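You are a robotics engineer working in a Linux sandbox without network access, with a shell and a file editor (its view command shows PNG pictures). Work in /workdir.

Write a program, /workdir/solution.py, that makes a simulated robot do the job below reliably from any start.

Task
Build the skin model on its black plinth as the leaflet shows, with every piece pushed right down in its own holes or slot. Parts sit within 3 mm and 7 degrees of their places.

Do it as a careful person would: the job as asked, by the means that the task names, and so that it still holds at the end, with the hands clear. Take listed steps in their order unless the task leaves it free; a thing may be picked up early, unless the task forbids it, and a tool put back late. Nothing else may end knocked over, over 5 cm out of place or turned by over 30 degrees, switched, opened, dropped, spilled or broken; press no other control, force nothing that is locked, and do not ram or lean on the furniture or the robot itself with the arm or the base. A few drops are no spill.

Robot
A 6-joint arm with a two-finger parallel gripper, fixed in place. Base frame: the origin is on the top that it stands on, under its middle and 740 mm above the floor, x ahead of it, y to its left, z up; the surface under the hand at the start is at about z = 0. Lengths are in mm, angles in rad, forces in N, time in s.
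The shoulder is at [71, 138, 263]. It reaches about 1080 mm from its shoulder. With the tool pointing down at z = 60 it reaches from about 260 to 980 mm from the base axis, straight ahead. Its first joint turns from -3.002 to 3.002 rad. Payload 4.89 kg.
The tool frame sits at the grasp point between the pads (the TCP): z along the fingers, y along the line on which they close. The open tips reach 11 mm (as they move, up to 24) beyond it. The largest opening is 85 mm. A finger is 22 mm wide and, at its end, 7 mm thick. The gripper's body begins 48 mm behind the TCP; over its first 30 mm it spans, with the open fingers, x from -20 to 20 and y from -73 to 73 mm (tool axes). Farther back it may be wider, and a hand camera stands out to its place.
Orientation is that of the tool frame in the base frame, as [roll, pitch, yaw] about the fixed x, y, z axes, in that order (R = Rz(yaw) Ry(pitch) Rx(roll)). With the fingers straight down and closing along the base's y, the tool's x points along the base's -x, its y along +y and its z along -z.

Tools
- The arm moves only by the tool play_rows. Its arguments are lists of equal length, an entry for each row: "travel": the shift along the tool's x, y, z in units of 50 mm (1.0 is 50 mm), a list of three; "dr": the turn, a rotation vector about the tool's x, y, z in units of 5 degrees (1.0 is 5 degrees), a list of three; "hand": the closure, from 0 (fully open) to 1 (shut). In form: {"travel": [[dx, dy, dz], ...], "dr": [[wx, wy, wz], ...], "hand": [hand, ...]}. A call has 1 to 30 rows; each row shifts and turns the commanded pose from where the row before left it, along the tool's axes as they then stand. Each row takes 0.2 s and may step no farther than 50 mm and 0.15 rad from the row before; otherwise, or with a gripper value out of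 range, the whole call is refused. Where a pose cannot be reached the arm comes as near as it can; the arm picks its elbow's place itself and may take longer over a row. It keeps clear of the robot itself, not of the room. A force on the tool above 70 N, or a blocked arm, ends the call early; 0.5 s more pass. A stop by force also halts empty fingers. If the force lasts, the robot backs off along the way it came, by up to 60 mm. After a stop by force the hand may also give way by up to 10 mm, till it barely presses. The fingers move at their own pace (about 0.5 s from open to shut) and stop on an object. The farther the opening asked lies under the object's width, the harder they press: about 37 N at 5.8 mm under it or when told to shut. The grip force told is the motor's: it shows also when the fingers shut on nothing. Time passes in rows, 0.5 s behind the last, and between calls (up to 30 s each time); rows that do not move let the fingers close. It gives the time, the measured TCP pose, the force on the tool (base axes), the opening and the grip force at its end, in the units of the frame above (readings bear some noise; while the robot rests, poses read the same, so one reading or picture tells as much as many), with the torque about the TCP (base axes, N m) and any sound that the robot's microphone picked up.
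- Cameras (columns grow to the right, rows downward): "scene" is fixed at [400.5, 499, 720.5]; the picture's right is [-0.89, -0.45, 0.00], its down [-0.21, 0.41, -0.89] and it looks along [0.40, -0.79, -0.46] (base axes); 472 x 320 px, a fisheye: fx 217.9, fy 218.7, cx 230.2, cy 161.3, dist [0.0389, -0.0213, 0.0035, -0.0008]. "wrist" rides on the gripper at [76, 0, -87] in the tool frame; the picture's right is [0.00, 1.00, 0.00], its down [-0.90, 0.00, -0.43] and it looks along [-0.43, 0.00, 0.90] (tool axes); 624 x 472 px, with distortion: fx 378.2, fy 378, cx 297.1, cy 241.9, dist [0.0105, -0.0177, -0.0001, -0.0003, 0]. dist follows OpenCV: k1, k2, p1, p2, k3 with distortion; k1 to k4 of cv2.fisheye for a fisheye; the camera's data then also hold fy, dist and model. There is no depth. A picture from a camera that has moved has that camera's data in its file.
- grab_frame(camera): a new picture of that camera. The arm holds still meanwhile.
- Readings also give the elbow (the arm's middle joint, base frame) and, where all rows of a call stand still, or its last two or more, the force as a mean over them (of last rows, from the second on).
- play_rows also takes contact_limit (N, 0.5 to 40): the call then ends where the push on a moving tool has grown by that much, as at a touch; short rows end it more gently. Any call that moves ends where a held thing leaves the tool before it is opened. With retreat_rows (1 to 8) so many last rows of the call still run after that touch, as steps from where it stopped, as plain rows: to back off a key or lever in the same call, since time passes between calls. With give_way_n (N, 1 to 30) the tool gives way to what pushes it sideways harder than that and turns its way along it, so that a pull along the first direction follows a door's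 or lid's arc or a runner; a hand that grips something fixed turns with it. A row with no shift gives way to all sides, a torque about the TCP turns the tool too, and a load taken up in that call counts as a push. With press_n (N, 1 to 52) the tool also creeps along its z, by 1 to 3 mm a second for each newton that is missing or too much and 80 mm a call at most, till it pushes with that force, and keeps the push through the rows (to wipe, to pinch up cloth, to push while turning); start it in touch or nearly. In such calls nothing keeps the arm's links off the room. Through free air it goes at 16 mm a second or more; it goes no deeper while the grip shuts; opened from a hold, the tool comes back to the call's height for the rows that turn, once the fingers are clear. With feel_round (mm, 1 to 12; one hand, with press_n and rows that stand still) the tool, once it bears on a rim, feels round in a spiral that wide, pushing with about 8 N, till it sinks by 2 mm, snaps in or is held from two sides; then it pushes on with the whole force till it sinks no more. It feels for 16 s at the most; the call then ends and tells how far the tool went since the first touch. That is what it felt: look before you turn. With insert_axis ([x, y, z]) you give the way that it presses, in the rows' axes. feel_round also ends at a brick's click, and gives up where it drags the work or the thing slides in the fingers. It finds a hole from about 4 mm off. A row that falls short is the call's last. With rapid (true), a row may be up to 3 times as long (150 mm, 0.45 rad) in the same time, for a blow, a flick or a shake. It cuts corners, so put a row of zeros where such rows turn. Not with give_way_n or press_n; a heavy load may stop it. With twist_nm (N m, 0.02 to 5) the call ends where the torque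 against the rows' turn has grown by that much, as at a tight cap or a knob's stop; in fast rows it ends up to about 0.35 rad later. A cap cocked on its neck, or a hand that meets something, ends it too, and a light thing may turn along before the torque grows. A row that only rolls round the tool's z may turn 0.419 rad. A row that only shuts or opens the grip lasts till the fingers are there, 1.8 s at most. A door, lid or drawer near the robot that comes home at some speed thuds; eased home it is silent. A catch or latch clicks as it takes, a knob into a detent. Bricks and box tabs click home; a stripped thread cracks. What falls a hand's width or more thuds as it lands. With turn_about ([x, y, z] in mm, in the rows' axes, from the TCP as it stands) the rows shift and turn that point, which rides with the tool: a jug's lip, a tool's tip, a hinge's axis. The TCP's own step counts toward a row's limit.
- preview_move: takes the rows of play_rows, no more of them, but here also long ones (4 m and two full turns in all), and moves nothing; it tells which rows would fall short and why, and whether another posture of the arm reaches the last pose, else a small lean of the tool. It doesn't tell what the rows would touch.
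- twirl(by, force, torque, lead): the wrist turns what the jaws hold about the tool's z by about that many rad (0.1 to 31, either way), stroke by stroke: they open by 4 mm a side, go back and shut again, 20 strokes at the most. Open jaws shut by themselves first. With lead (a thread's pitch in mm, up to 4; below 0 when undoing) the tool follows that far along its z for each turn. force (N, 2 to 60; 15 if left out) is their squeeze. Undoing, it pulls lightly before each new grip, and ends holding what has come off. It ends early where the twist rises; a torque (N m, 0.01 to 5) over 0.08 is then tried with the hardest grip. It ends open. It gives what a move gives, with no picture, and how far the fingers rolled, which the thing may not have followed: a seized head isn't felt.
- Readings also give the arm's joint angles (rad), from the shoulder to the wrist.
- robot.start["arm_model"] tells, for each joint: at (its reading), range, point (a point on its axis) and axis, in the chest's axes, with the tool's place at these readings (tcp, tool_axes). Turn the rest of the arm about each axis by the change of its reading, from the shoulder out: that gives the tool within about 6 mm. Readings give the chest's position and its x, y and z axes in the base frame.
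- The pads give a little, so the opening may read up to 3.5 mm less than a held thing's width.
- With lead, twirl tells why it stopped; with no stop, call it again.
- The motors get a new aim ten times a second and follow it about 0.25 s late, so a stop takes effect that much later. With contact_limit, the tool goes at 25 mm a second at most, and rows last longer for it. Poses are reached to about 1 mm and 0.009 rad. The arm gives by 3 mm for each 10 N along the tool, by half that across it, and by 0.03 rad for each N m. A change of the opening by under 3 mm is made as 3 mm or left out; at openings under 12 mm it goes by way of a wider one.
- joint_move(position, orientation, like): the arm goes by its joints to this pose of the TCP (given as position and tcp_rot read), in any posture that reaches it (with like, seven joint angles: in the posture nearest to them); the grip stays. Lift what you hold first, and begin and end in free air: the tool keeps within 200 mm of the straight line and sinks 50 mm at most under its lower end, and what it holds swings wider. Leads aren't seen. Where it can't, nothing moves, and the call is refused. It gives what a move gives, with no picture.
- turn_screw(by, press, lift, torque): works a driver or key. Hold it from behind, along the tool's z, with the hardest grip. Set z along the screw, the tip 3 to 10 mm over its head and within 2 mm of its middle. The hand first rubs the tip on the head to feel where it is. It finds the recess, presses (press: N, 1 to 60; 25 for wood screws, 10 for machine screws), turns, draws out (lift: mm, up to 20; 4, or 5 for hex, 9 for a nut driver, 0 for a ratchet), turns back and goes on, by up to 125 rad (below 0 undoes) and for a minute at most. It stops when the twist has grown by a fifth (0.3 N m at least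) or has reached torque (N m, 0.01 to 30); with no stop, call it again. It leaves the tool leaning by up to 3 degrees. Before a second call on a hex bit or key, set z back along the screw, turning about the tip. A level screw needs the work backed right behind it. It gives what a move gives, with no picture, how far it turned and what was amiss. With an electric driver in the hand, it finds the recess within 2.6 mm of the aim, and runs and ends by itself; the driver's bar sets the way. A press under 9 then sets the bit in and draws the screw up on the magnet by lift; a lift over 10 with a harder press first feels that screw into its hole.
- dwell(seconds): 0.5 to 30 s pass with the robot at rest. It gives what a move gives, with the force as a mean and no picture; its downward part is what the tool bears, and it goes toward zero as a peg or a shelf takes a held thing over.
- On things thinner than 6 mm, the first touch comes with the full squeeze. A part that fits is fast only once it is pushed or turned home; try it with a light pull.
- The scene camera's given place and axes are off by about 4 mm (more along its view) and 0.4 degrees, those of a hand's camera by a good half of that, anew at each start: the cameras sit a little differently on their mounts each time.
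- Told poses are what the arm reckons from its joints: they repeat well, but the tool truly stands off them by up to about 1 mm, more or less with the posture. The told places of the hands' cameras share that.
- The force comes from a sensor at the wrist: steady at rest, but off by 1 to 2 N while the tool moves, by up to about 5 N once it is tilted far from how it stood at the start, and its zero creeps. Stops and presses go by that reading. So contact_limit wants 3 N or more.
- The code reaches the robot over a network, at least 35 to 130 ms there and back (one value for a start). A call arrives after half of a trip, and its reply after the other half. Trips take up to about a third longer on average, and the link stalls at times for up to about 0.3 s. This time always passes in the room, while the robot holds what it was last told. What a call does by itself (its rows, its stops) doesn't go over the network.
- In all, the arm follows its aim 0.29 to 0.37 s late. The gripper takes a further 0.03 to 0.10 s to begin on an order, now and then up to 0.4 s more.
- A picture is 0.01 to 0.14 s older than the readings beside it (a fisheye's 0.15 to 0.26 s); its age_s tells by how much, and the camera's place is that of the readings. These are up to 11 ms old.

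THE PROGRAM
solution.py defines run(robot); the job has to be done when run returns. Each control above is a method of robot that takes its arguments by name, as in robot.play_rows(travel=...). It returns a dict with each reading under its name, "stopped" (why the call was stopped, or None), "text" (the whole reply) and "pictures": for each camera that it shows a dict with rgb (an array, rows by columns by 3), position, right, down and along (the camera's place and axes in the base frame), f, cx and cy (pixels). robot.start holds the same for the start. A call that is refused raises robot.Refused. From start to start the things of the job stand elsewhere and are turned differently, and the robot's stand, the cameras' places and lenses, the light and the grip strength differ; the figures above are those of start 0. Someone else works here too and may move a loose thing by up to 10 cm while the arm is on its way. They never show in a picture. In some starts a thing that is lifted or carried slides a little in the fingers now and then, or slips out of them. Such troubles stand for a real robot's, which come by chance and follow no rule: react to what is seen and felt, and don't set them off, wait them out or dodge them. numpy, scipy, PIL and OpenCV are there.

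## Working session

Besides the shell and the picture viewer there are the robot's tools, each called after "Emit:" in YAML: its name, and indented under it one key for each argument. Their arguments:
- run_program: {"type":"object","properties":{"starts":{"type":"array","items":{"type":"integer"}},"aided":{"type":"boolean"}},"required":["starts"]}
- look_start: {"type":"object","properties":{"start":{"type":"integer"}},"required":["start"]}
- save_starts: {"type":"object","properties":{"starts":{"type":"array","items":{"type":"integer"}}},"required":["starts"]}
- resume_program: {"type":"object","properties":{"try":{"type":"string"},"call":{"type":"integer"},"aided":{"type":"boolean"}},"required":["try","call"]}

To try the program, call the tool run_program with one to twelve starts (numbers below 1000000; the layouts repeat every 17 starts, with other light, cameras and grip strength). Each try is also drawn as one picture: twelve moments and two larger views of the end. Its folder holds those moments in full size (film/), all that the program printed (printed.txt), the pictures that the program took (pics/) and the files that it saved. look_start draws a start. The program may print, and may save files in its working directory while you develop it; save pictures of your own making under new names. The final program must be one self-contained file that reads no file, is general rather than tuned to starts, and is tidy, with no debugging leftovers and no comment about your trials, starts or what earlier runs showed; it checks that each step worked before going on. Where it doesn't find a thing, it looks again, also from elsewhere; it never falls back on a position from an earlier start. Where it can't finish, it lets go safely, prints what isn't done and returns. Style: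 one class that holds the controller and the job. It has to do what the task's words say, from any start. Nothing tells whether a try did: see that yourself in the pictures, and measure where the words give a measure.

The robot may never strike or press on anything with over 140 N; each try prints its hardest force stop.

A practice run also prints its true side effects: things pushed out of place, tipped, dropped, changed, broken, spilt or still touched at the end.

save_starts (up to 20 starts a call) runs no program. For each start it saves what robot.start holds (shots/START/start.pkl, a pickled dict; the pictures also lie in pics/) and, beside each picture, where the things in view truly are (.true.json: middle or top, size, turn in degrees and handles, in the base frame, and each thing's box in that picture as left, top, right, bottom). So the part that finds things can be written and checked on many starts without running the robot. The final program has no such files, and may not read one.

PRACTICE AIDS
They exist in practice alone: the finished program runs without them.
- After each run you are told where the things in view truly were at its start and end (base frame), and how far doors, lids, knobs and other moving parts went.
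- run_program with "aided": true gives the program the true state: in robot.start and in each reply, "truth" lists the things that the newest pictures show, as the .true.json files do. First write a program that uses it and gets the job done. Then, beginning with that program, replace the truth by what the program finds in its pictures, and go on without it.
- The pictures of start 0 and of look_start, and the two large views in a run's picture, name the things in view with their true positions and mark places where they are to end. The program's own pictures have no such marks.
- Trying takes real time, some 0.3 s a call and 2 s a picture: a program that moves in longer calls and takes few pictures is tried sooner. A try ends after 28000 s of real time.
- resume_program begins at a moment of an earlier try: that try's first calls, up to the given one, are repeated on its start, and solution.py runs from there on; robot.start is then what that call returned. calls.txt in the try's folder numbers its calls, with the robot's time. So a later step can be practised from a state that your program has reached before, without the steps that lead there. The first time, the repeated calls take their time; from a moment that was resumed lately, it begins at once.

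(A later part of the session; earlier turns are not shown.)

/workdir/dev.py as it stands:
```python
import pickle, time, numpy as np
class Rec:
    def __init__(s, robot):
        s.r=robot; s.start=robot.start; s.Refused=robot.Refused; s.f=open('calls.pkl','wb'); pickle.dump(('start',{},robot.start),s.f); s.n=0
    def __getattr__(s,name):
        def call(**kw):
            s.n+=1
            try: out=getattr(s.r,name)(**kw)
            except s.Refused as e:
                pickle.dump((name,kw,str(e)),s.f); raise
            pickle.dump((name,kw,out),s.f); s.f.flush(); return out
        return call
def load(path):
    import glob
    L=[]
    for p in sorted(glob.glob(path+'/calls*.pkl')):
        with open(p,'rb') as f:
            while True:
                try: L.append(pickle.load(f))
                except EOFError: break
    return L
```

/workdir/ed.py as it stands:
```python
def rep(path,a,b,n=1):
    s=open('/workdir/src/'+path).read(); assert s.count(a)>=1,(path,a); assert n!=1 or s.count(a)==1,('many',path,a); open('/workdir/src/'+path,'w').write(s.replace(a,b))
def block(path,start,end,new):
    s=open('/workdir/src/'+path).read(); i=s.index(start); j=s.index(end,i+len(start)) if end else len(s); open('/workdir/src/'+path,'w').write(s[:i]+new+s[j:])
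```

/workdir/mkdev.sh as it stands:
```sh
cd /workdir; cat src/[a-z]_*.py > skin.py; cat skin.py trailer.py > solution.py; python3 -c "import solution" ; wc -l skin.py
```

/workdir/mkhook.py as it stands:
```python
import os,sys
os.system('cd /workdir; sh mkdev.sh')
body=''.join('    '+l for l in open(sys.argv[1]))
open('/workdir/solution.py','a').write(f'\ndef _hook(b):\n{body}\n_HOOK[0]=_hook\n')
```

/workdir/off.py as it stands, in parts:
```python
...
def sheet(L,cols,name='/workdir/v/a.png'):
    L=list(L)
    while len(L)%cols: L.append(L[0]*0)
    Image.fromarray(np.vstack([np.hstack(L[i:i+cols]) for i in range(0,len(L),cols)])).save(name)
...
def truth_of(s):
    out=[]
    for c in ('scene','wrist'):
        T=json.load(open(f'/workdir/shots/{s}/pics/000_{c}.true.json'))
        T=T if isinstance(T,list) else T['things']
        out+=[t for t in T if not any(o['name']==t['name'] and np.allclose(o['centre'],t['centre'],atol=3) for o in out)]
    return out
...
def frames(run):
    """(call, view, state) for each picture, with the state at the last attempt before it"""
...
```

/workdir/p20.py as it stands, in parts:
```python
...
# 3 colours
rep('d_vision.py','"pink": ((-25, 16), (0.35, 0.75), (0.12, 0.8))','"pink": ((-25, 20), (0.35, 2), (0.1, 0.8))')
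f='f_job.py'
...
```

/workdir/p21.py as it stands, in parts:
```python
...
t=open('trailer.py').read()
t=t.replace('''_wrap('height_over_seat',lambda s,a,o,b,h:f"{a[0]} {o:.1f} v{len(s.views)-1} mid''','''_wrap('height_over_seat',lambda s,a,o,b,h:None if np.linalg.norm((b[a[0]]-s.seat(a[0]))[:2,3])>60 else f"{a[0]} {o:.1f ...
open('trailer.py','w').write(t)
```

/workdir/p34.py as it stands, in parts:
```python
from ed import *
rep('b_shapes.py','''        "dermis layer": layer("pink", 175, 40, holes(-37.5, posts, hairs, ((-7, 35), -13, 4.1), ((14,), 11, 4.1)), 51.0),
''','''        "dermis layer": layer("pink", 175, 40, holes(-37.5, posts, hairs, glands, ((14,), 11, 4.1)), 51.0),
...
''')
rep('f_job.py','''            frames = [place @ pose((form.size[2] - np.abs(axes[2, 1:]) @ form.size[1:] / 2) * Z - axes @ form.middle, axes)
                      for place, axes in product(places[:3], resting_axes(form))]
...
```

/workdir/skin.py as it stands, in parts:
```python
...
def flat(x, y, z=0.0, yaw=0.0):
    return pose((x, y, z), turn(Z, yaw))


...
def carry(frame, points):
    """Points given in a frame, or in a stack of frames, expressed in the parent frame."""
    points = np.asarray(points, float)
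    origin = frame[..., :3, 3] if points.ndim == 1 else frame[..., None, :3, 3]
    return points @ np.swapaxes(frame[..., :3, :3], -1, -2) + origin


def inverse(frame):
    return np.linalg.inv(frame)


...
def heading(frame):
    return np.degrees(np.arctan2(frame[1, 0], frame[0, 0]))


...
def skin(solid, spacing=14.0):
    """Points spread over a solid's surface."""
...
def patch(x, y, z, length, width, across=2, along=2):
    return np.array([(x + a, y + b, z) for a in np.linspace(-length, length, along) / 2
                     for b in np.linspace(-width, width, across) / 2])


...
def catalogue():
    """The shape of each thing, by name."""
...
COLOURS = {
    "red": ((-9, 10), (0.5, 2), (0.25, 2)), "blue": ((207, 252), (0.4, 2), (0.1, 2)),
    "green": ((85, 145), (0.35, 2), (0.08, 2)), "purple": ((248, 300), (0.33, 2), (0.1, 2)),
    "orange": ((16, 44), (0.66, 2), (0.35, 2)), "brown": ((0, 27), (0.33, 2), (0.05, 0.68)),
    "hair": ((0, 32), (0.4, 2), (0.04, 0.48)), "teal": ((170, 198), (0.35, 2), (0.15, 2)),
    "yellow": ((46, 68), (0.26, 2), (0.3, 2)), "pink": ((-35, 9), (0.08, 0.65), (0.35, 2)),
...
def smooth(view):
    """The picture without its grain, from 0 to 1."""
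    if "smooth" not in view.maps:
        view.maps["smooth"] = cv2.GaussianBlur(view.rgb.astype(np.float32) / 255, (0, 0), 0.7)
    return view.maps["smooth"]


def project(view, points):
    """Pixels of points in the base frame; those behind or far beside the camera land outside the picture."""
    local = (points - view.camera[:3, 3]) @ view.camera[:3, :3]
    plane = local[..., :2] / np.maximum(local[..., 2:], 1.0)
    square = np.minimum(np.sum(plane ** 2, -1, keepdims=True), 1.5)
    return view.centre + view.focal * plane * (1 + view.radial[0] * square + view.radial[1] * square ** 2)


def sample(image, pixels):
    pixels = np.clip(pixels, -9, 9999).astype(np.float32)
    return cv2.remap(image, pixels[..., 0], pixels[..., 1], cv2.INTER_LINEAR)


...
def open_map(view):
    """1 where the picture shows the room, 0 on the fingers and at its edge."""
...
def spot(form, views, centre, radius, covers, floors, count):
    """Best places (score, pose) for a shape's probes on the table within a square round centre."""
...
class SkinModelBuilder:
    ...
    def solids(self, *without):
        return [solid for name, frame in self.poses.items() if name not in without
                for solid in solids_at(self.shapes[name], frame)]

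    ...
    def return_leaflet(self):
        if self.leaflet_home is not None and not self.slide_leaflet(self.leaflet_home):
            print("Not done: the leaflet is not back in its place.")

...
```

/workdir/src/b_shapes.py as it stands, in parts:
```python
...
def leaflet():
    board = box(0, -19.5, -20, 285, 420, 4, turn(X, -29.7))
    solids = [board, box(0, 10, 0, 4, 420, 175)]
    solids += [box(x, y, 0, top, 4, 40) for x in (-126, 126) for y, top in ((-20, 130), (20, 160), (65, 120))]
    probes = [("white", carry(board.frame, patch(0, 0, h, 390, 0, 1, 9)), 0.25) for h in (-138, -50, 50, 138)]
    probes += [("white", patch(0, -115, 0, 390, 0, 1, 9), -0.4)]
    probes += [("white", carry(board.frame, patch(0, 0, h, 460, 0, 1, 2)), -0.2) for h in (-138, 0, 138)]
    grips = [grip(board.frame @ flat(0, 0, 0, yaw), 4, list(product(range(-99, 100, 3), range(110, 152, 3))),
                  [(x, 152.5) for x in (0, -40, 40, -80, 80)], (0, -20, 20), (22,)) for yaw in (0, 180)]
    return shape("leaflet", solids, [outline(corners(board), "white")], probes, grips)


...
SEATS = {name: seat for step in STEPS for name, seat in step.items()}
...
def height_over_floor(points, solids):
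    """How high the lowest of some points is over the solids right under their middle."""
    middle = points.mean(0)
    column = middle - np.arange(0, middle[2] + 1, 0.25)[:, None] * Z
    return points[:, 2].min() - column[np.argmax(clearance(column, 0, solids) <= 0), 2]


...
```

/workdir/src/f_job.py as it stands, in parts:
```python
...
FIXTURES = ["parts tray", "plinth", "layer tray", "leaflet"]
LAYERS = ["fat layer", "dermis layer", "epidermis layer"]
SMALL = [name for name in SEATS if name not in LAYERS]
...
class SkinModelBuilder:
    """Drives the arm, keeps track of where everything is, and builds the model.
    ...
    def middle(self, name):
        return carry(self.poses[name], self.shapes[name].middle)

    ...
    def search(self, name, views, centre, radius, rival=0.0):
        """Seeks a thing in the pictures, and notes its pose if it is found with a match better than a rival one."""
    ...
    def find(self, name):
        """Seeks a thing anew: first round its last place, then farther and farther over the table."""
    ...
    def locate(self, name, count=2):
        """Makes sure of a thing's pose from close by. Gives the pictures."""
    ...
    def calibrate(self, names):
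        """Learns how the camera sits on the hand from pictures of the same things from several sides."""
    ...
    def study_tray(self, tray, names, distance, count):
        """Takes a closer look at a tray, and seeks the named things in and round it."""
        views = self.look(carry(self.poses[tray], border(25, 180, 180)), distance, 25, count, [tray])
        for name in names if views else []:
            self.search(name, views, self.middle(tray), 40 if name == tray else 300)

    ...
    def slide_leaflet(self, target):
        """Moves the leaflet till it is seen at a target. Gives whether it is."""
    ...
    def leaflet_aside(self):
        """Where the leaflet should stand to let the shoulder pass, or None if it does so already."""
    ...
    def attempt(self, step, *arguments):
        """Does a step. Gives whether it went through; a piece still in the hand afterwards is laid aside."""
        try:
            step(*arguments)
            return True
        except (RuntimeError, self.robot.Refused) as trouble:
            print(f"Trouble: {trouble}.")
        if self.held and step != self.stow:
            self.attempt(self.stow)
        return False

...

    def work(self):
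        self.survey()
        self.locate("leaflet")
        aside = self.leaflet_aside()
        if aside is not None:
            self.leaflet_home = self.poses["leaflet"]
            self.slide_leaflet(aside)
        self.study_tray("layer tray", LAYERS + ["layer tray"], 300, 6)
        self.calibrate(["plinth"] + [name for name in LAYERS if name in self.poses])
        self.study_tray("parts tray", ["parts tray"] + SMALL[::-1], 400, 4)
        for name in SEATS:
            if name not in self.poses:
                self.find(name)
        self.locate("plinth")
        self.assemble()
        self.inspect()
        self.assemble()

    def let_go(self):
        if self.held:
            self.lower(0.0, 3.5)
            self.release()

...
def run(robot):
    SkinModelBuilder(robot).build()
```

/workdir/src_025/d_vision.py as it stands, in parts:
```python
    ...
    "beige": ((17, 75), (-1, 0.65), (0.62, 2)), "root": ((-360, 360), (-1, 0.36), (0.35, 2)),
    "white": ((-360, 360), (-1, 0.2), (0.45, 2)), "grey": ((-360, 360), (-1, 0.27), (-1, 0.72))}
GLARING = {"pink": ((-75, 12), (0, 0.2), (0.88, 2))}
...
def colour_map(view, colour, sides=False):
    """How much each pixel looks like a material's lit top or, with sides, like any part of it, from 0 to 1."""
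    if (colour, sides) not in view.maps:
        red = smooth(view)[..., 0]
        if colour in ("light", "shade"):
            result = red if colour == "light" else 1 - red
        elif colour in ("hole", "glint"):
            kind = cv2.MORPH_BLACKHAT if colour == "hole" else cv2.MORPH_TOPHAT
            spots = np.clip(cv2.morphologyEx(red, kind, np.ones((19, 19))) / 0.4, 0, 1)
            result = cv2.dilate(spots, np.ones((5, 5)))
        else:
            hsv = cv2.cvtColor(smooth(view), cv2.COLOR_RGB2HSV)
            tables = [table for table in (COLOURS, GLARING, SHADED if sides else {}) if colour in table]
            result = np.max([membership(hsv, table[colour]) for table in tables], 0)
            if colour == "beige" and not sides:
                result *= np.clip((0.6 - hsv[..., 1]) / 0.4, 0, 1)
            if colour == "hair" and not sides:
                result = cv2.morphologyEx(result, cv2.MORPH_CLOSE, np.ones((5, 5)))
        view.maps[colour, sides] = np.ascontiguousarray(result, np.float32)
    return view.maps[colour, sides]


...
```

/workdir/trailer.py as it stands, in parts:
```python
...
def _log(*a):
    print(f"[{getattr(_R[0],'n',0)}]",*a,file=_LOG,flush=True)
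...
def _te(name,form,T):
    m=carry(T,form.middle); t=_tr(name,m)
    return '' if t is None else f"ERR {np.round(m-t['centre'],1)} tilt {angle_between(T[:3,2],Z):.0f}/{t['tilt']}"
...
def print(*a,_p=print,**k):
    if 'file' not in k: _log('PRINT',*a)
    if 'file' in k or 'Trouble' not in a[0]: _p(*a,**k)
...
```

```bash
cd /workdir; for s in 1011 1012 1014; do echo == $s; sed -E 's/ +/ /g' runs/026_start$s/dev.txt | cut -c1-190 | tail -48 | grep -v '^ *[~^]*$'; done
```

```text
== 1011
[55] search dermis tab True [718.2 313.9 22.1] yaw 45.2 tilt 13.1 best 0.88 (4s)
[55] search epidermis tab True [673.7 266.4 22.1] yaw 45.3 tilt 1.1 best 0.92 (5s)
[55] Traceback (most recent call last):
 File "solution.py", line 1827, in run
 try: (_HOOK[0] or _B.build)(b)
 File "solution.py", line 1741, in build
 self.attempt(step)
 File "solution.py", line 1822, in _attempt
 return _att(self,step,*a)
 File "solution.py", line 1653, in attempt
 step(*arguments)
 File "solution.py", line 1714, in work
 self.study_tray("parts tray", ["parts tray"] + SMALL[::-1], 400, 4)
 File "solution.py", line 1408, in study_tray
 self.search(name, views, self.middle(tray), 40 if name == tray else 300)
 File "solution.py", line 1786, in g
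 out=f(self,*a,**k)
 File "solution.py", line 1267, in search
 best = max((self.at_rest(name, result, views) for result in fine), key=worth, default=None)
 File "solution.py", line 1267, in <genexpr>
 best = max((self.at_rest(name, result, views) for result in fine), key=worth, default=None)
 File "solution.py", line 1200, in at_rest
 drop = height_over_floor(carry(frame, form.points), [TABLE] + self.solids(name))
 File "solution.py", line 352, in height_over_floor
 return points[:, 2].min() - column[np.argmax(clearance(column, 0, solids) <= 0), 2]
 File "solution.py", line 334, in clearance
 low, high = cloud.min(0) - reach, cloud.max(0) + reach
 return umr_minimum(a, axis, None, out, keepdims, initial, where)
ValueError: zero-size array to reduction operation minimum which has no identity
[55] PRINT , in clearance
 low, high = cloud.min(0) - reach, cloud.max(0) + reach
 return umr_minimum(a, axis, None, out, keepdims, initial, where)
ValueError: zero-size array to reduction operation minimum which has no identity
[55] END real 135 cpu 28 {'play_rows': 68, 'grab_frame': 19} robot 105.1 04:21:23
[55] RSS 300
== 1012
[15] search parts tray True [771.7 174.1 17.9] yaw 44.6 tilt 0.0 best 0.49 
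[15] calibrate d[-0.39 -3.35 0.58] r[-0.35 -0.26 0.23] 
[15] search plinth True [605.6 30.6 49.3] yaw -45.7 tilt 0.0 best 0.59 (3s)
[15] calibrate d[3.23 3.39 1.44] r[ 0.05 -0.23 -0.08] 
[15] search layer tray True [ 350.4 -239.1 6.9] yaw 44.6 tilt 0.0 best 0.71 
[15] calibrate d[3.59 0.44 3.76] r[-0.05 -0.12 -0.26] 
[15] search leaflet False best 0.08 
[30] search leaflet False best 0.04 
[44] search leaflet False best 0.33 (5s)
[44] PRINT Trouble: the plinth, the trays and the leaflet are not all in sight.
[47] PRINT Not done: fat layer, dermis layer, epidermis layer, artery, vein, mole, oil gland, nerve ending, sweat gland, first hair, second hair, third hair, epidermis tab, dermis tab, fat t
[47] END real 89 cpu 14 {'play_rows': 51, 'grab_frame': 16} robot 79.6 04:20:37
[47] RSS 326
== 1014
[40] search dermis tab True [388.2 -70.5 22.4] yaw 89.9 tilt 0.4 best 0.93 
[40] search epidermis tab True [ 388.4 -135.6 22.8] yaw 89.6 tilt 0.6 best 0.92 
[40] Traceback (most recent call last):
 File "solution.py", line 1827, in run
 try: (_HOOK[0] or _B.build)(b)
 File "solution.py", line 1741, in build
 self.attempt(step)
 File "solution.py", line 1822, in _attempt
 return _att(self,step,*a)
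 File "solution.py", line 1653, in attempt
 step(*arguments)
 File "solution.py", line 1714, in work
 self.study_tray("parts tray", ["parts tray"] + SMALL[::-1], 400, 4)
 File "solution.py", line 1408, in study_tray
 self.search(name, views, self.middle(tray), 40 if name == tray else 300)
 File "solution.py", line 1786, in g
 out=f(self,*a,**k)
 File "solution.py", line 1267, in search
 best = max((self.at_rest(name, result, views) for result in fine), key=worth, default=None)
 File "solution.py", line 1267, in <genexpr>
 best = max((self.at_rest(name, result, views) for result in fine), key=worth, default=None)
 File "solution.py", line 1200, in at_rest
 drop = height_over_floor(carry(frame, form.points), [TABLE] + self.solids(name))
 File "solution.py", line 352, in height_over_floor
 return points[:, 2].min() - column[np.argmax(clearance(column, 0, solids) <= 0), 2]
 File "solution.py", line 334, in clearance
 low, high = cloud.min(0) - reach, cloud.max(0) + reach
 return umr_minimum(a, axis, None, out, keepdims, initial, where)
ValueError: zero-size array to reduction operation minimum which has no identity
[40] PRINT , in clearance
 low, high = cloud.min(0) - reach, cloud.max(0) + reach
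 return umr_minimum(a, axis, None, out, keepdims, initial, where)
ValueError: zero-size array to reduction operation minimum which has no identity
[40] END real 90 cpu 20 {'play_rows': 49, 'grab_frame': 15} robot 76.6 04:20:20
[40] RSS 256
```

```bash
cd /workdir && cat > t71.py <<'EOF'
from off import *
V,st,start=frames('026_start1012'); print(len(V))
sheet([cv2.resize(v.rgb,None,fx=.5,fy=.5,interpolation=cv2.INTER_AREA) for v in V[:20]],5)
print([t for t in truth_of(1012%17) if 'leaflet' in t['name']])
EOF
rm -f v/a.png; python3 t71.py; cat t52.py
```

```text
22
[]
from off import *
import sys,skin
for run in sys.argv[1:]:
    V,st,L=run_views(run); t0=time.time()
    class R: start=L[0][2]
    for k,v in enumerate(V): v.number=k
    out=[]; b=SkinModelBuilder(R); b.views=V[:7]; w0=SkinModelBuilder.worth
    if run<'023': b.views=V[:4]
    for v in V: v.camera=v.told
    for n in FIXTURES:
        W=[]
        def w(n,r): W.append((w0(b,n,r),r)); return W[-1][0]
        b.worth=w; ok=b.search(n,b.views,350*X,900); t=max(W,key=lambda x:x[0]); f=max([x[0] for x in W if np.linalg.norm((x[1].pose-t[1].pose)[:2,3])>60],default=0)
        out.append(f"{n[:6]}: {int(ok)} {t[0]:.2f}/{f:.2f} {t[1].pose[:2,3].astype(int)}")
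        if ok: b.calibrate(list(b.poses))
    print(run[9:],' | '.join(out),np.round(b.mount[:3,3],1),round(time.time()-t0),flush=True)
```

View /workdir/v/a.png

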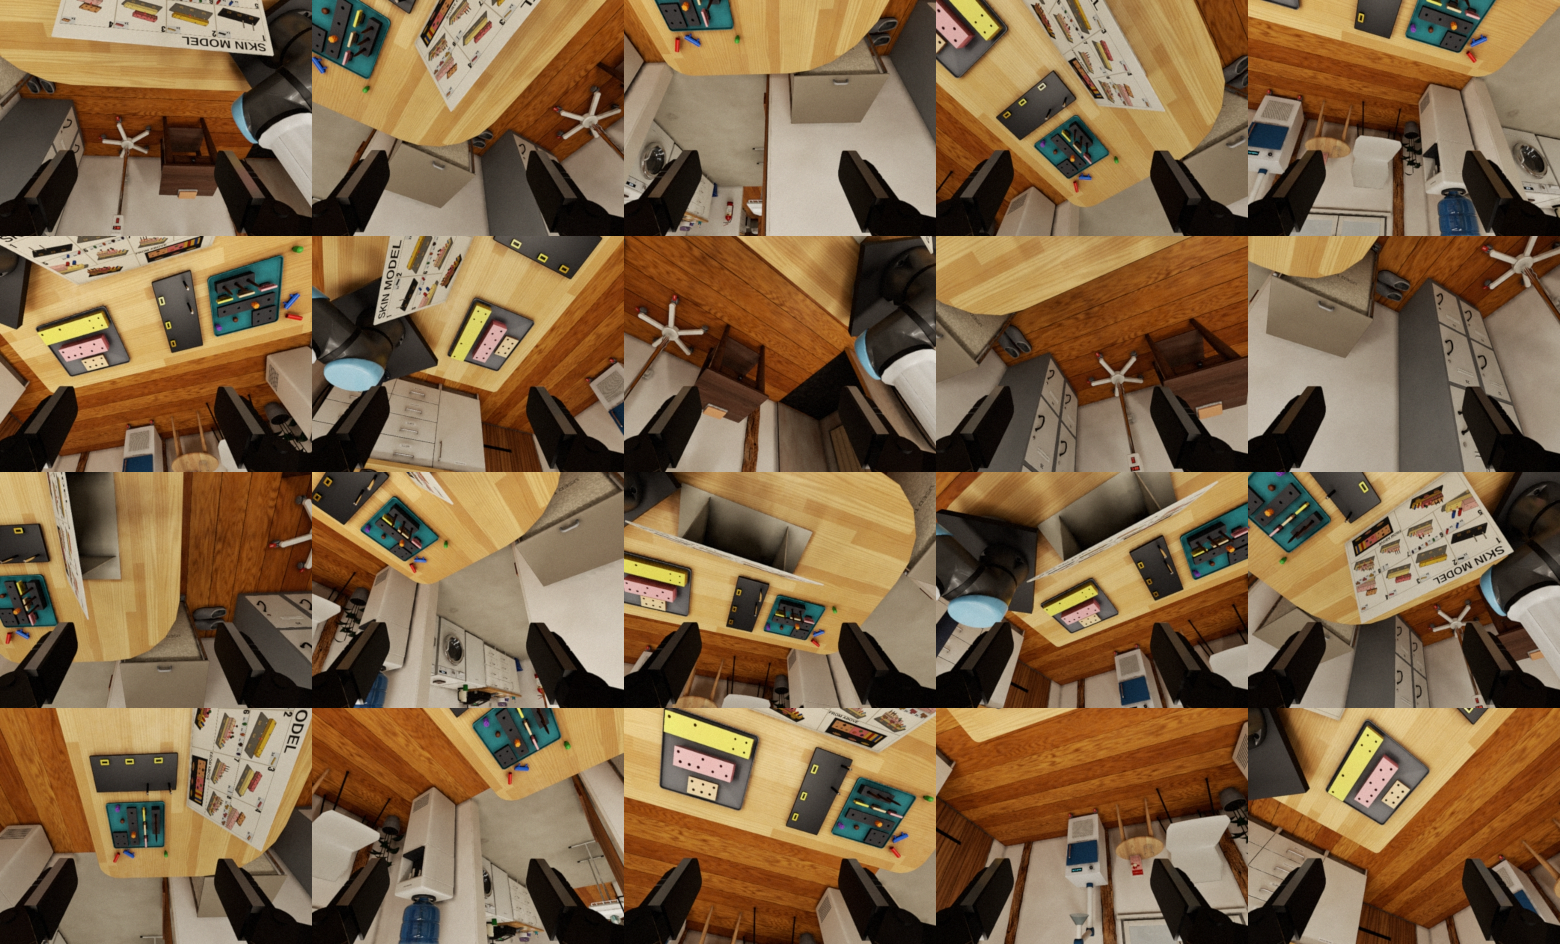

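```bash
cd /workdir && cat > t72.py <<'EOF'
from off import *
import glob
def stats(V,T,form):
    P=carry(T@form.solids[0].frame,patch(0,0,0,400,0,1,30)[:,None].repeat(20,1).reshape(-1,3)+np.tile(np.linspace(-145,145,20),30)[:,None]*Z)
    out=[]
    for v in V[:7]:
        n=(T@form.solids[0].frame)[:3,1]
        if (v.camera[:3,3]-P.mean(0))@n>-30: continue
        uv=project(v,P); ok=sample(open_map(v),uv[None])[0]>.99
        if ok.sum()<60: continue
        c=sample(smooth(v),uv[None])[0][ok]; c=c[c.min(1)>np.percentile(c.min(1),50)]; out.append(np.median(c,0))
    return np.array(out)
S=catalogue()
for r in sorted(glob.glob('runs/02[3-6]_*')):
    r=r[5:]; V,st,start=frames(r); Ts=[s['poses']['leaflet'] for s in st.values() if 'leaflet' in s['poses']]
    if not Ts:
        if '1012' in r: Ts=[flat(383,205,0,45)]
        else: continue
    c=stats(V,Ts[0],S['leaflet'])
    if len(c): h=cv2.cvtColor(c[None].astype(np.float32),cv2.COLOR_RGB2HSV)[0]; print(r,np.round(np.median(c,0),2),'H',np.round(h[:,0]).astype(int),'S',h[:,1],'V',h[:,2])
EOF
python3 t72.py
```

```text
Traceback (most recent call last):
  File "/workdir/t72.py", line 15, in <module>
    r=r[5:]; V,st,start=frames(r); Ts=[s['poses']['leaflet'] for s in st.values() if 'leaflet' in s['poses']]
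                        ~~~~~~^^^
  File "/workdir/off.py", line 87, in frames
    L=dev.load('/workdir/runs/'+run); st=pickle.load(open(f'/workdir/runs/{run}/states.pkl','rb')); last=L[0][2]; out=[]
                                                     ~~~~^^^^^^^^^^^^^^^^^^^^^^^^^^^^^^^^^^^^^^^^
FileNotFoundError: [Errno 2] No such file or directory: '/workdir/runs/023_start45/states.pkl'
```

```bash
cd /workdir && sed -i "s/02\[3-6\]_/02[4-6]_/; s/S=catalogue()/S=catalogue(); import os/; s/    r=r\[5:\]; V,st/    r=r[5:]\n    if not os.path.exists('runs\/'+r+'\/states.pkl'): continue\n    V,st/" t72.py && python3 t72.py
```

```text
024_start45 [0.93 0.92 0.87] H [46 48 45 48 47] S [0.07 0.05 0.07 0.06 0.06] V [0.87 0.95 0.84 0.94 0.93]
024_start50 [0.91 0.89 0.83] H [44 43 43 44 43] S [0.1  0.1  0.1  0.09 0.09] V [0.89 0.96 0.89 0.92 0.91]
024_start56 [0.99 0.98 0.93] H [59 45] S [0.04 0.09] V [1.   0.99]
024_start59 [0.86 0.83 0.76] H [41 39] S [0.11 0.12] V [0.87 0.85]
024_start61 [0.9  0.86 0.8 ] H [41 40] S [0.1  0.11] V [0.9 0.9]
024_start69 [0.9  0.89 0.85] H [50 51 51] S [0.05 0.05 0.05] V [0.91 0.9  0.85]
024_start72 [0.92 0.91 0.87] H [46 44] S [0.05 0.06] V [0.96 0.88]
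025_start1003 [1.   0.97 0.92] H [30 38 36 32 37] S [0.07 0.06 0.07 0.09 0.08] V [0.94 1.   1.   0.97 1.  ]
025_start1004 [0.93 0.88 0.83] H [31 31 31 32 32] S [0.11 0.11 0.12 0.13 0.12] V [0.94 0.93 0.9  0.97 0.83]
025_start1005 [0.92 0.88 0.82] H [37 37 36 37] S [0.11 0.1  0.1  0.1 ] V [0.94 0.89 0.98 0.87]
025_start1006 [0.96 0.94 0.91] H [40 46 55 35 38] S [0.03 0.03 0.01 0.05 0.05] V [0.94 0.99 1.   0.92 0.96]
025_start1007 [0.81 0.75 0.68] H [32 32] S [0.16 0.17] V [0.81 0.82]
025_start1008 [0.81 0.81 0.77] H [62 61] S [0.05 0.05] V [0.79 0.84]
025_start1009 [0.94 0.9  0.82] H [39 39 39 39 38] S [0.12 0.12 0.12 0.13 0.13] V [0.92 0.98 0.98 0.94 0.94]
025_start1010 [0.87 0.83 0.77] H [38 37 37 37 37] S [0.11 0.12 0.12 0.13 0.13] V [0.97 0.85 0.87 0.86 0.9 ]
026_start1012 [0.78 0.74 0.66] H [39 40 39 39 39] S [0.15 0.15 0.17 0.18 0.18] V [0.81 0.78 0.73 0.82 0.76]
026_start1013 [0.89 0.86 0.8 ] H [39 40] S [0.09 0.1 ] V [0.88 0.89]
026_start1015 [0.83 0.8  0.78] H [34 32 29 32 34] S [0.04 0.04 0.04 0.06 0.05] V [0.89 0.78 0.81 0.83 0.87]
026_start1016 [0.84 0.82 0.78] H [40 41 40 40 39] S [0.08 0.08 0.08 0.09 0.09] V [0.86 0.86 0.84 0.8  0.79]
026_start1017 [0.91 0.88 0.83] H [33 33 35 33] S [0.07 0.09 0.08 0.09] V [0.84 0.94 0.99 0.89]
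026_start1018 [0.83 0.8  0.74] H [39 39 39 38] S [0.09 0.1  0.1  0.11] V [0.85 0.85 0.81 0.74]
```

```bash
cd /workdir && cat > t73.py <<'EOF'
from off import *
import glob,os,skin
S=catalogue(); form=S['leaflet']
for r in sorted(glob.glob('runs/02[4-6]_*')):
    r=r[5:]
    if not os.path.exists('runs/'+r+'/states.pkl'): continue
    V,st,start=frames(r); V=V[:7]; Ts=[s['poses']['leaflet'] for s in st.values() if 'leaflet' in s['poses']]
    if not Ts:
        if '1012' in r: Ts=[flat(383,205,0,45)]
        else: continue
    px=np.concatenate([smooth(v)[open_map(v)>0][::7] for v in V]); hi=px.max(1); sat=1-px.min(1)/np.maximum(hi,1e-3)
    sel=px[(sat<.3)&(hi>.5)&(hi<.97)]; wb=np.median(sel/sel[:,:1],0)
    o=[]
    for top in (0.2,0.26):
        skin.COLOURS['white']=((-360,360),(-1,top),(0.45,2))
        for v in V: v.maps.clear()
        pl=spot(form,V,350*X,900,[],(0,),12); d=[np.linalg.norm((p-Ts[0])[:2,3])<45 and abs(np.sin(np.radians(heading(p)-heading(Ts[0]))))<.25 for s,p in pl]
        k=int(np.argmax(d)) if any(d) else -1; f=max(s for (s,p),x in zip(pl,d) if np.linalg.norm((p-Ts[0])[:2,3])>120) if any(np.linalg.norm((p-Ts[0])[:2,3])>120 for s,p in pl) else 0
        o.append(f"rank {k} {pl[k][0]:.2f}/{f:.2f}")
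    print(r,np.round(wb,2),*o,flush=True)
EOF
python3 t73.py
```

```text
024_start45 [1.   0.96 0.91] rank 0 0.83/0.76 rank 1 0.76/0.79
024_start50 [1.   0.95 0.87] rank 0 0.76/0.74 rank 0 0.79/0.78
024_start56 [1.   0.96 0.86] rank 0 0.83/0.69 rank 0 0.83/0.71
024_start59 [1.   0.94 0.85] rank -1 0.62/0.73 rank -1 0.65/0.82
024_start61 [1.   0.95 0.86] rank 0 0.69/0.67 rank 4 0.65/0.67
024_start69 [1.   0.98 0.91] rank 0 0.75/0.69 rank 0 0.73/0.69
024_start72 [1.   0.96 0.89] rank 1 0.81/0.82 rank 1 0.81/0.82
025_start1003 [1.   0.94 0.89] rank 0 0.81/0.76 rank 2 0.79/0.79
025_start1004 [1.   0.93 0.86] rank 0 0.74/0.73 rank 1 0.81/0.83
025_start1005 [1.   0.93 0.85] rank 0 0.81/0.66 rank 1 0.81/0.85
025_start1006 [1.   0.97 0.94] rank 0 0.86/0.74 rank 0 0.76/0.74
025_start1007 [1.  0.9 0.8] rank 11 0.58/0.73 rank 0 0.76/0.73
025_start1008 [1.   0.98 0.91] rank 0 0.86/0.70 rank 0 0.89/0.70
025_start1009 [1.   0.93 0.83] rank 0 0.73/0.69 rank 0 0.80/0.71
025_start1010 [1.   0.94 0.85] rank 0 0.77/0.70 rank 0 0.87/0.72
026_start1012 [1.   0.92 0.8 ] rank -1 0.58/0.72 rank 1 0.71/0.72
026_start1013 [1.   0.94 0.86] rank 0 0.78/0.69 rank 0 0.72/0.69
026_start1015 [1.   0.96 0.92] rank 1 0.80/0.88 rank 2 0.80/0.89
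026_start1016 [1.   0.96 0.89] rank 0 0.78/0.75 rank 0 0.80/0.73
026_start1017 [1.   0.94 0.88] rank 2 0.71/0.72 rank 0 0.76/0.72
026_start1018 [1.   0.94 0.85] rank 1 0.70/0.70 rank 0 0.78/0.75
```

```bash
cd /workdir && cat > p35.py <<'EOF'
from ed import *
rep('d_vision.py','''            result = cv2.dilate(spots, np.ones((5, 5)))
''','''            result = cv2.dilate(spots, np.ones((5, 5)))
        elif colour == "print":
            marks = cv2.morphologyEx(smooth(view).min(-1), cv2.MORPH_BLACKHAT, np.ones((9, 9))) > 0.1
            paper, ink = (cv2.blur(np.float32(image), (41, 41)) for image in (colour_map(view, "white"), marks))
            result = np.minimum(paper / 0.55, 1) * np.minimum(ink / 0.1, 1)
''')
rep('d_vision.py','"white": ((-360, 360), (-1, 0.2), (0.45, 2))','"white": ((-360, 360), (-1, 0.25), (0.42, 2))')
rep('b_shapes.py','''    probes += [("white", patch(0, -115, 0, 390, 0, 1, 9), -0.4)]
''','''    probes += [("print", carry(board.frame, patch(0, 0, h, 360, 0, 1, 9)), 0.4) for h in (-100, 0, 100)]
    probes += [("white", patch(0, -115, 0, 390, 0, 1, 9), -0.4)]
''')
EOF
python3 p35.py; sh mkdev.sh; sed -i 's/for top in (0.2,0.26):/for top in (0.25,):/; s/(0.45,2))/(0.42,2))/' t73.py; python3 t73.py
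```

```text
1754 skin.py
024_start45 [1.   0.96 0.91] rank 0 1.91/1.82
024_start50 [1.   0.95 0.87] rank 0 1.88/1.70
024_start56 [1.   0.96 0.86] rank 0 1.98/1.60
024_start59 [1.   0.94 0.85] rank 0 1.68/1.60
024_start61 [1.   0.95 0.86] rank 0 1.68/1.62
024_start69 [1.   0.98 0.91] rank 0 1.93/1.43
024_start72 [1.   0.96 0.89] rank 0 1.87/1.66
025_start1003 [1.   0.94 0.89] rank 0 1.89/1.45
025_start1004 [1.   0.93 0.86] rank 0 1.87/1.58
025_start1005 [1.   0.93 0.85] rank 0 1.88/1.60
025_start1006 [1.   0.97 0.94] rank 0 1.89/1.69
025_start1007 [1.  0.9 0.8] rank 0 1.75/1.62
025_start1008 [1.   0.98 0.91] rank 0 1.96/1.54
025_start1009 [1.   0.93 0.83] rank 0 1.86/1.58
025_start1010 [1.   0.94 0.85] rank 0 1.88/1.62
026_start1012 [1.   0.92 0.8 ] rank 0 1.69/1.38
026_start1013 [1.   0.94 0.86] rank 0 1.80/1.60
026_start1015 [1.   0.96 0.92] rank 0 1.85/1.67
026_start1016 [1.   0.96 0.89] rank 0 1.80/1.73
026_start1017 [1.   0.94 0.88] rank 0 1.85/1.62
026_start1018 [1.   0.94 0.85] rank 0 1.87/1.53
```

```bash
cd /workdir && cat > p36.py <<'EOF'
from ed import *
rep('b_shapes.py',"np.arange(0, middle[2] + 1, 0.25)","np.arange(0, max(middle[2], 0) + 1, 0.25)")
rep('b_shapes.py',"low, high = cloud.min(0) - reach, cloud.max(0) + reach","low, high = cloud.min(0, initial=np.inf) - reach, cloud.max(0, initial=-np.inf) + reach")
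F='f_job.py'
rep(F,"except (RuntimeError, self.robot.Refused) as trouble:","except (RuntimeError, ValueError, self.robot.Refused) as trouble:")
block(F,"    def work(self):","    def let_go(self):",'''    def make_room(self):
        """Slides the leaflet aside for the time being, if the arm's shoulder would meet it."""
        self.locate("leaflet")
        aside = self.leaflet_aside()
        if aside is not None:
            if self.leaflet_home is None:
                self.leaflet_home = self.poses["leaflet"]
            self.slide_leaflet(aside)

    def take_stock(self):
        """Finds every piece."""
        self.study_tray("layer tray", LAYERS + ["layer tray"], 300, 6)
        self.calibrate(["plinth"] + [name for name in LAYERS if name in self.poses])
        self.study_tray("parts tray", ["parts tray"] + SMALL[::-1], 400, 4)
        for name in SEATS:
            if name not in self.poses:
                self.find(name)
        self.locate("plinth")

    def work(self):
        for step in (self.survey, self.make_room, self.take_stock, self.assemble, self.inspect, self.assemble):
            if not (self.attempt(step) or self.attempt(step)):
                return

''')
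EOF
python3 p36.py; sh mkdev.sh
cat > t74.py <<'EOF'
from off import *
import sys,glob,os
from multiprocessing import Pool
def job(run):
    V,st,start=frames(run); t0=time.time(); V=V[:7]
    class R: pass
    R.start=start; b=SkinModelBuilder(R); b.views=V; w0=SkinModelBuilder.worth; out=[]
    ref=[s['poses'] for s in st.values() if 'leaflet' in s['poses']]; ref=ref[0] if ref else {}
    for v in V: v.camera=v.told
    for n in FIXTURES:
        W=[]
        def w(n,r): W.append((w0(b,n,r),r)); return W[-1][0]
        b.worth=w; ok=b.search(n,b.views,350*X,900); t=max(W,key=lambda x:x[0]); f=max([x[0] for x in W if np.linalg.norm((x[1].pose-t[1].pose)[:2,3])>40 or abs(heading(inverse(x[1].pose)@t[1].pose))>30 and n!='layer tray'],default=0)
        if ok: b.calibrate(list(b.poses))
        e=np.linalg.norm((ref[n]-t[1].pose)[:2,3]) if n in ref else -1
        out.append(f"{n[:4]} {int(ok)} {t[0]:.2f}/{f:.2f} e{e:.0f}")
    return f"{run[9:]} "+' | '.join(out)
runs=[r[5:] for r in sorted(sum((glob.glob('runs/'+a) for a in sys.argv[1:]),[])) if os.path.exists(r+'/states.pkl')]
with Pool(2) as p:
    for o in p.imap(job,runs): print(o,flush=True)
EOF
timeout 570 python3 t74.py '02[4-6]_*'
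```

```text
1760 skin.py
45 part 1 0.57/0.32 e2 | plin 1 0.85/0.47 e2 | laye 1 0.81/0.20 e4 | leaf 1 0.89/0.18 e0
50 part 1 0.50/0.28 e4 | plin 1 0.89/0.49 e3 | laye 1 0.79/0.35 e4 | leaf 1 0.72/0.23 e0
56 part 1 0.48/0.29 e1 | plin 1 0.60/0.37 e4 | laye 1 0.66/0.43 e17 | leaf 1 0.75/0.22 e5
59 part 1 0.56/0.34 e10 | plin 1 0.83/0.43 e1 | laye 1 0.54/0.20 e2 | leaf 1 0.74/0.12 e4
61 part 1 0.43/0.22 e4 | plin 1 0.64/0.34 e2 | laye 1 0.66/0.32 e0 | leaf 1 0.62/0.30 e2
69 part 1 0.38/0.24 e4 | plin 1 0.80/0.45 e1 | laye 1 0.62/0.29 e1 | leaf 1 0.82/0.23 e1
72 part 1 0.52/0.25 e3 | plin 1 0.75/0.35 e2 | laye 0 0.63/0.21 e2 | leaf 1 0.58/0.32 e2
1003 part 1 0.51/0.27 e2 | plin 1 0.76/0.44 e1 | laye 1 0.78/0.33 e2 | leaf 1 0.89/0.56 e0
1004 part 1 0.40/0.23 e2 | plin 1 0.89/0.46 e1 | laye 1 0.81/0.24 e0 | leaf 1 0.90/0.14 e0
1005 part 1 0.54/0.30 e4 | plin 1 0.80/0.43 e0 | laye 1 0.62/0.30 e0 | leaf 1 0.83/0.33 e1
1006 part 1 0.42/0.26 e1 | plin 1 0.87/0.41 e1 | laye 1 0.87/0.55 e0 | leaf 1 0.92/0.23 e0
1007 part 1 0.41/0.20 e6 | plin 1 0.79/0.40 e2 | laye 1 0.60/0.24 e1 | leaf 1 0.74/0.29 e2
1008 part 1 0.63/0.26 e2 | plin 1 0.74/0.46 e2 | laye 1 0.55/0.45 e19 | leaf 1 0.81/0.18 e4
1009 part 1 0.50/0.22 e2 | plin 1 0.87/0.33 e1 | laye 1 0.67/0.24 e1 | leaf 1 0.82/0.25 e0
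1010 part 1 0.57/0.29 e2 | plin 1 0.92/0.46 e0 | laye 1 0.83/0.29 e1 | leaf 1 0.91/0.55 e1
1011 part 1 0.66/0.29 e-1 | plin 1 0.80/0.41 e-1 | laye 0 0.49/0.23 e-1 | leaf 1 0.69/0.17 e-1
1012 part 1 0.48/0.23 e-1 | plin 1 0.58/0.36 e-1 | laye 1 0.65/0.19 e-1 | leaf 1 0.74/0.19 e-1
1013 part 1 0.62/0.26 e8 | plin 1 0.77/0.43 e3 | laye 1 0.67/0.36 e1 | leaf 0 0.42/0.35 e3
1014 part 1 0.65/0.20 e-1 | plin 1 0.81/0.38 e-1 | laye 1 0.69/0.20 e-1 | leaf 1 0.81/0.45 e-1
1015 part 1 0.53/0.28 e3 | plin 1 0.88/0.44 e0 | laye 1 0.85/0.36 e1 | leaf 1 0.91/0.56 e0
1016 part 1 0.62/0.27 e2 | plin 1 0.93/0.49 e0 | laye 1 0.84/0.23 e0 | leaf 1 0.89/0.18 e0
1017 part 1 0.48/0.30 e6 | plin 1 0.86/0.49 e1 | laye 1 0.78/0.19 e1 | leaf 1 0.78/0.25 e1
1018 part 1 0.46/0.26 e4 | plin 1 0.78/0.40 e1 | laye 1 0.57/0.17 e4 | leaf 1 0.76/0.19 e0
```

```bash
cd /workdir && cat > hookstock.py <<'EOF'
for step in (b.survey,b.make_room,b.take_stock):
    try: ok=b.attempt(step) or b.attempt(step)
    except LookupError as e: ok=False; print(e)
    if not ok: break
T={}
import pickle,glob
for f in sorted(glob.glob('calls*.pkl')):
    f=open(f,'rb')
    while True:
        try: n,k,o=pickle.load(f)
        except EOFError: break
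        if isinstance(o,dict):
            for t in o.get('truth') or []: T[t['name']+(str(np.round(np.array(t['centre'][:2])/25)) if 'hair' in t['name'] else '')]=t
_R[0].truth=list(T.values())
for n in SEATS:
    if n in b.poses: _log('STOCK',n,_te(n,b.shapes[n],b.poses[n]))
b.return_leaflet()
EOF
python3 mkhook.py hookstock.py
```

```text
1760 skin.py
```

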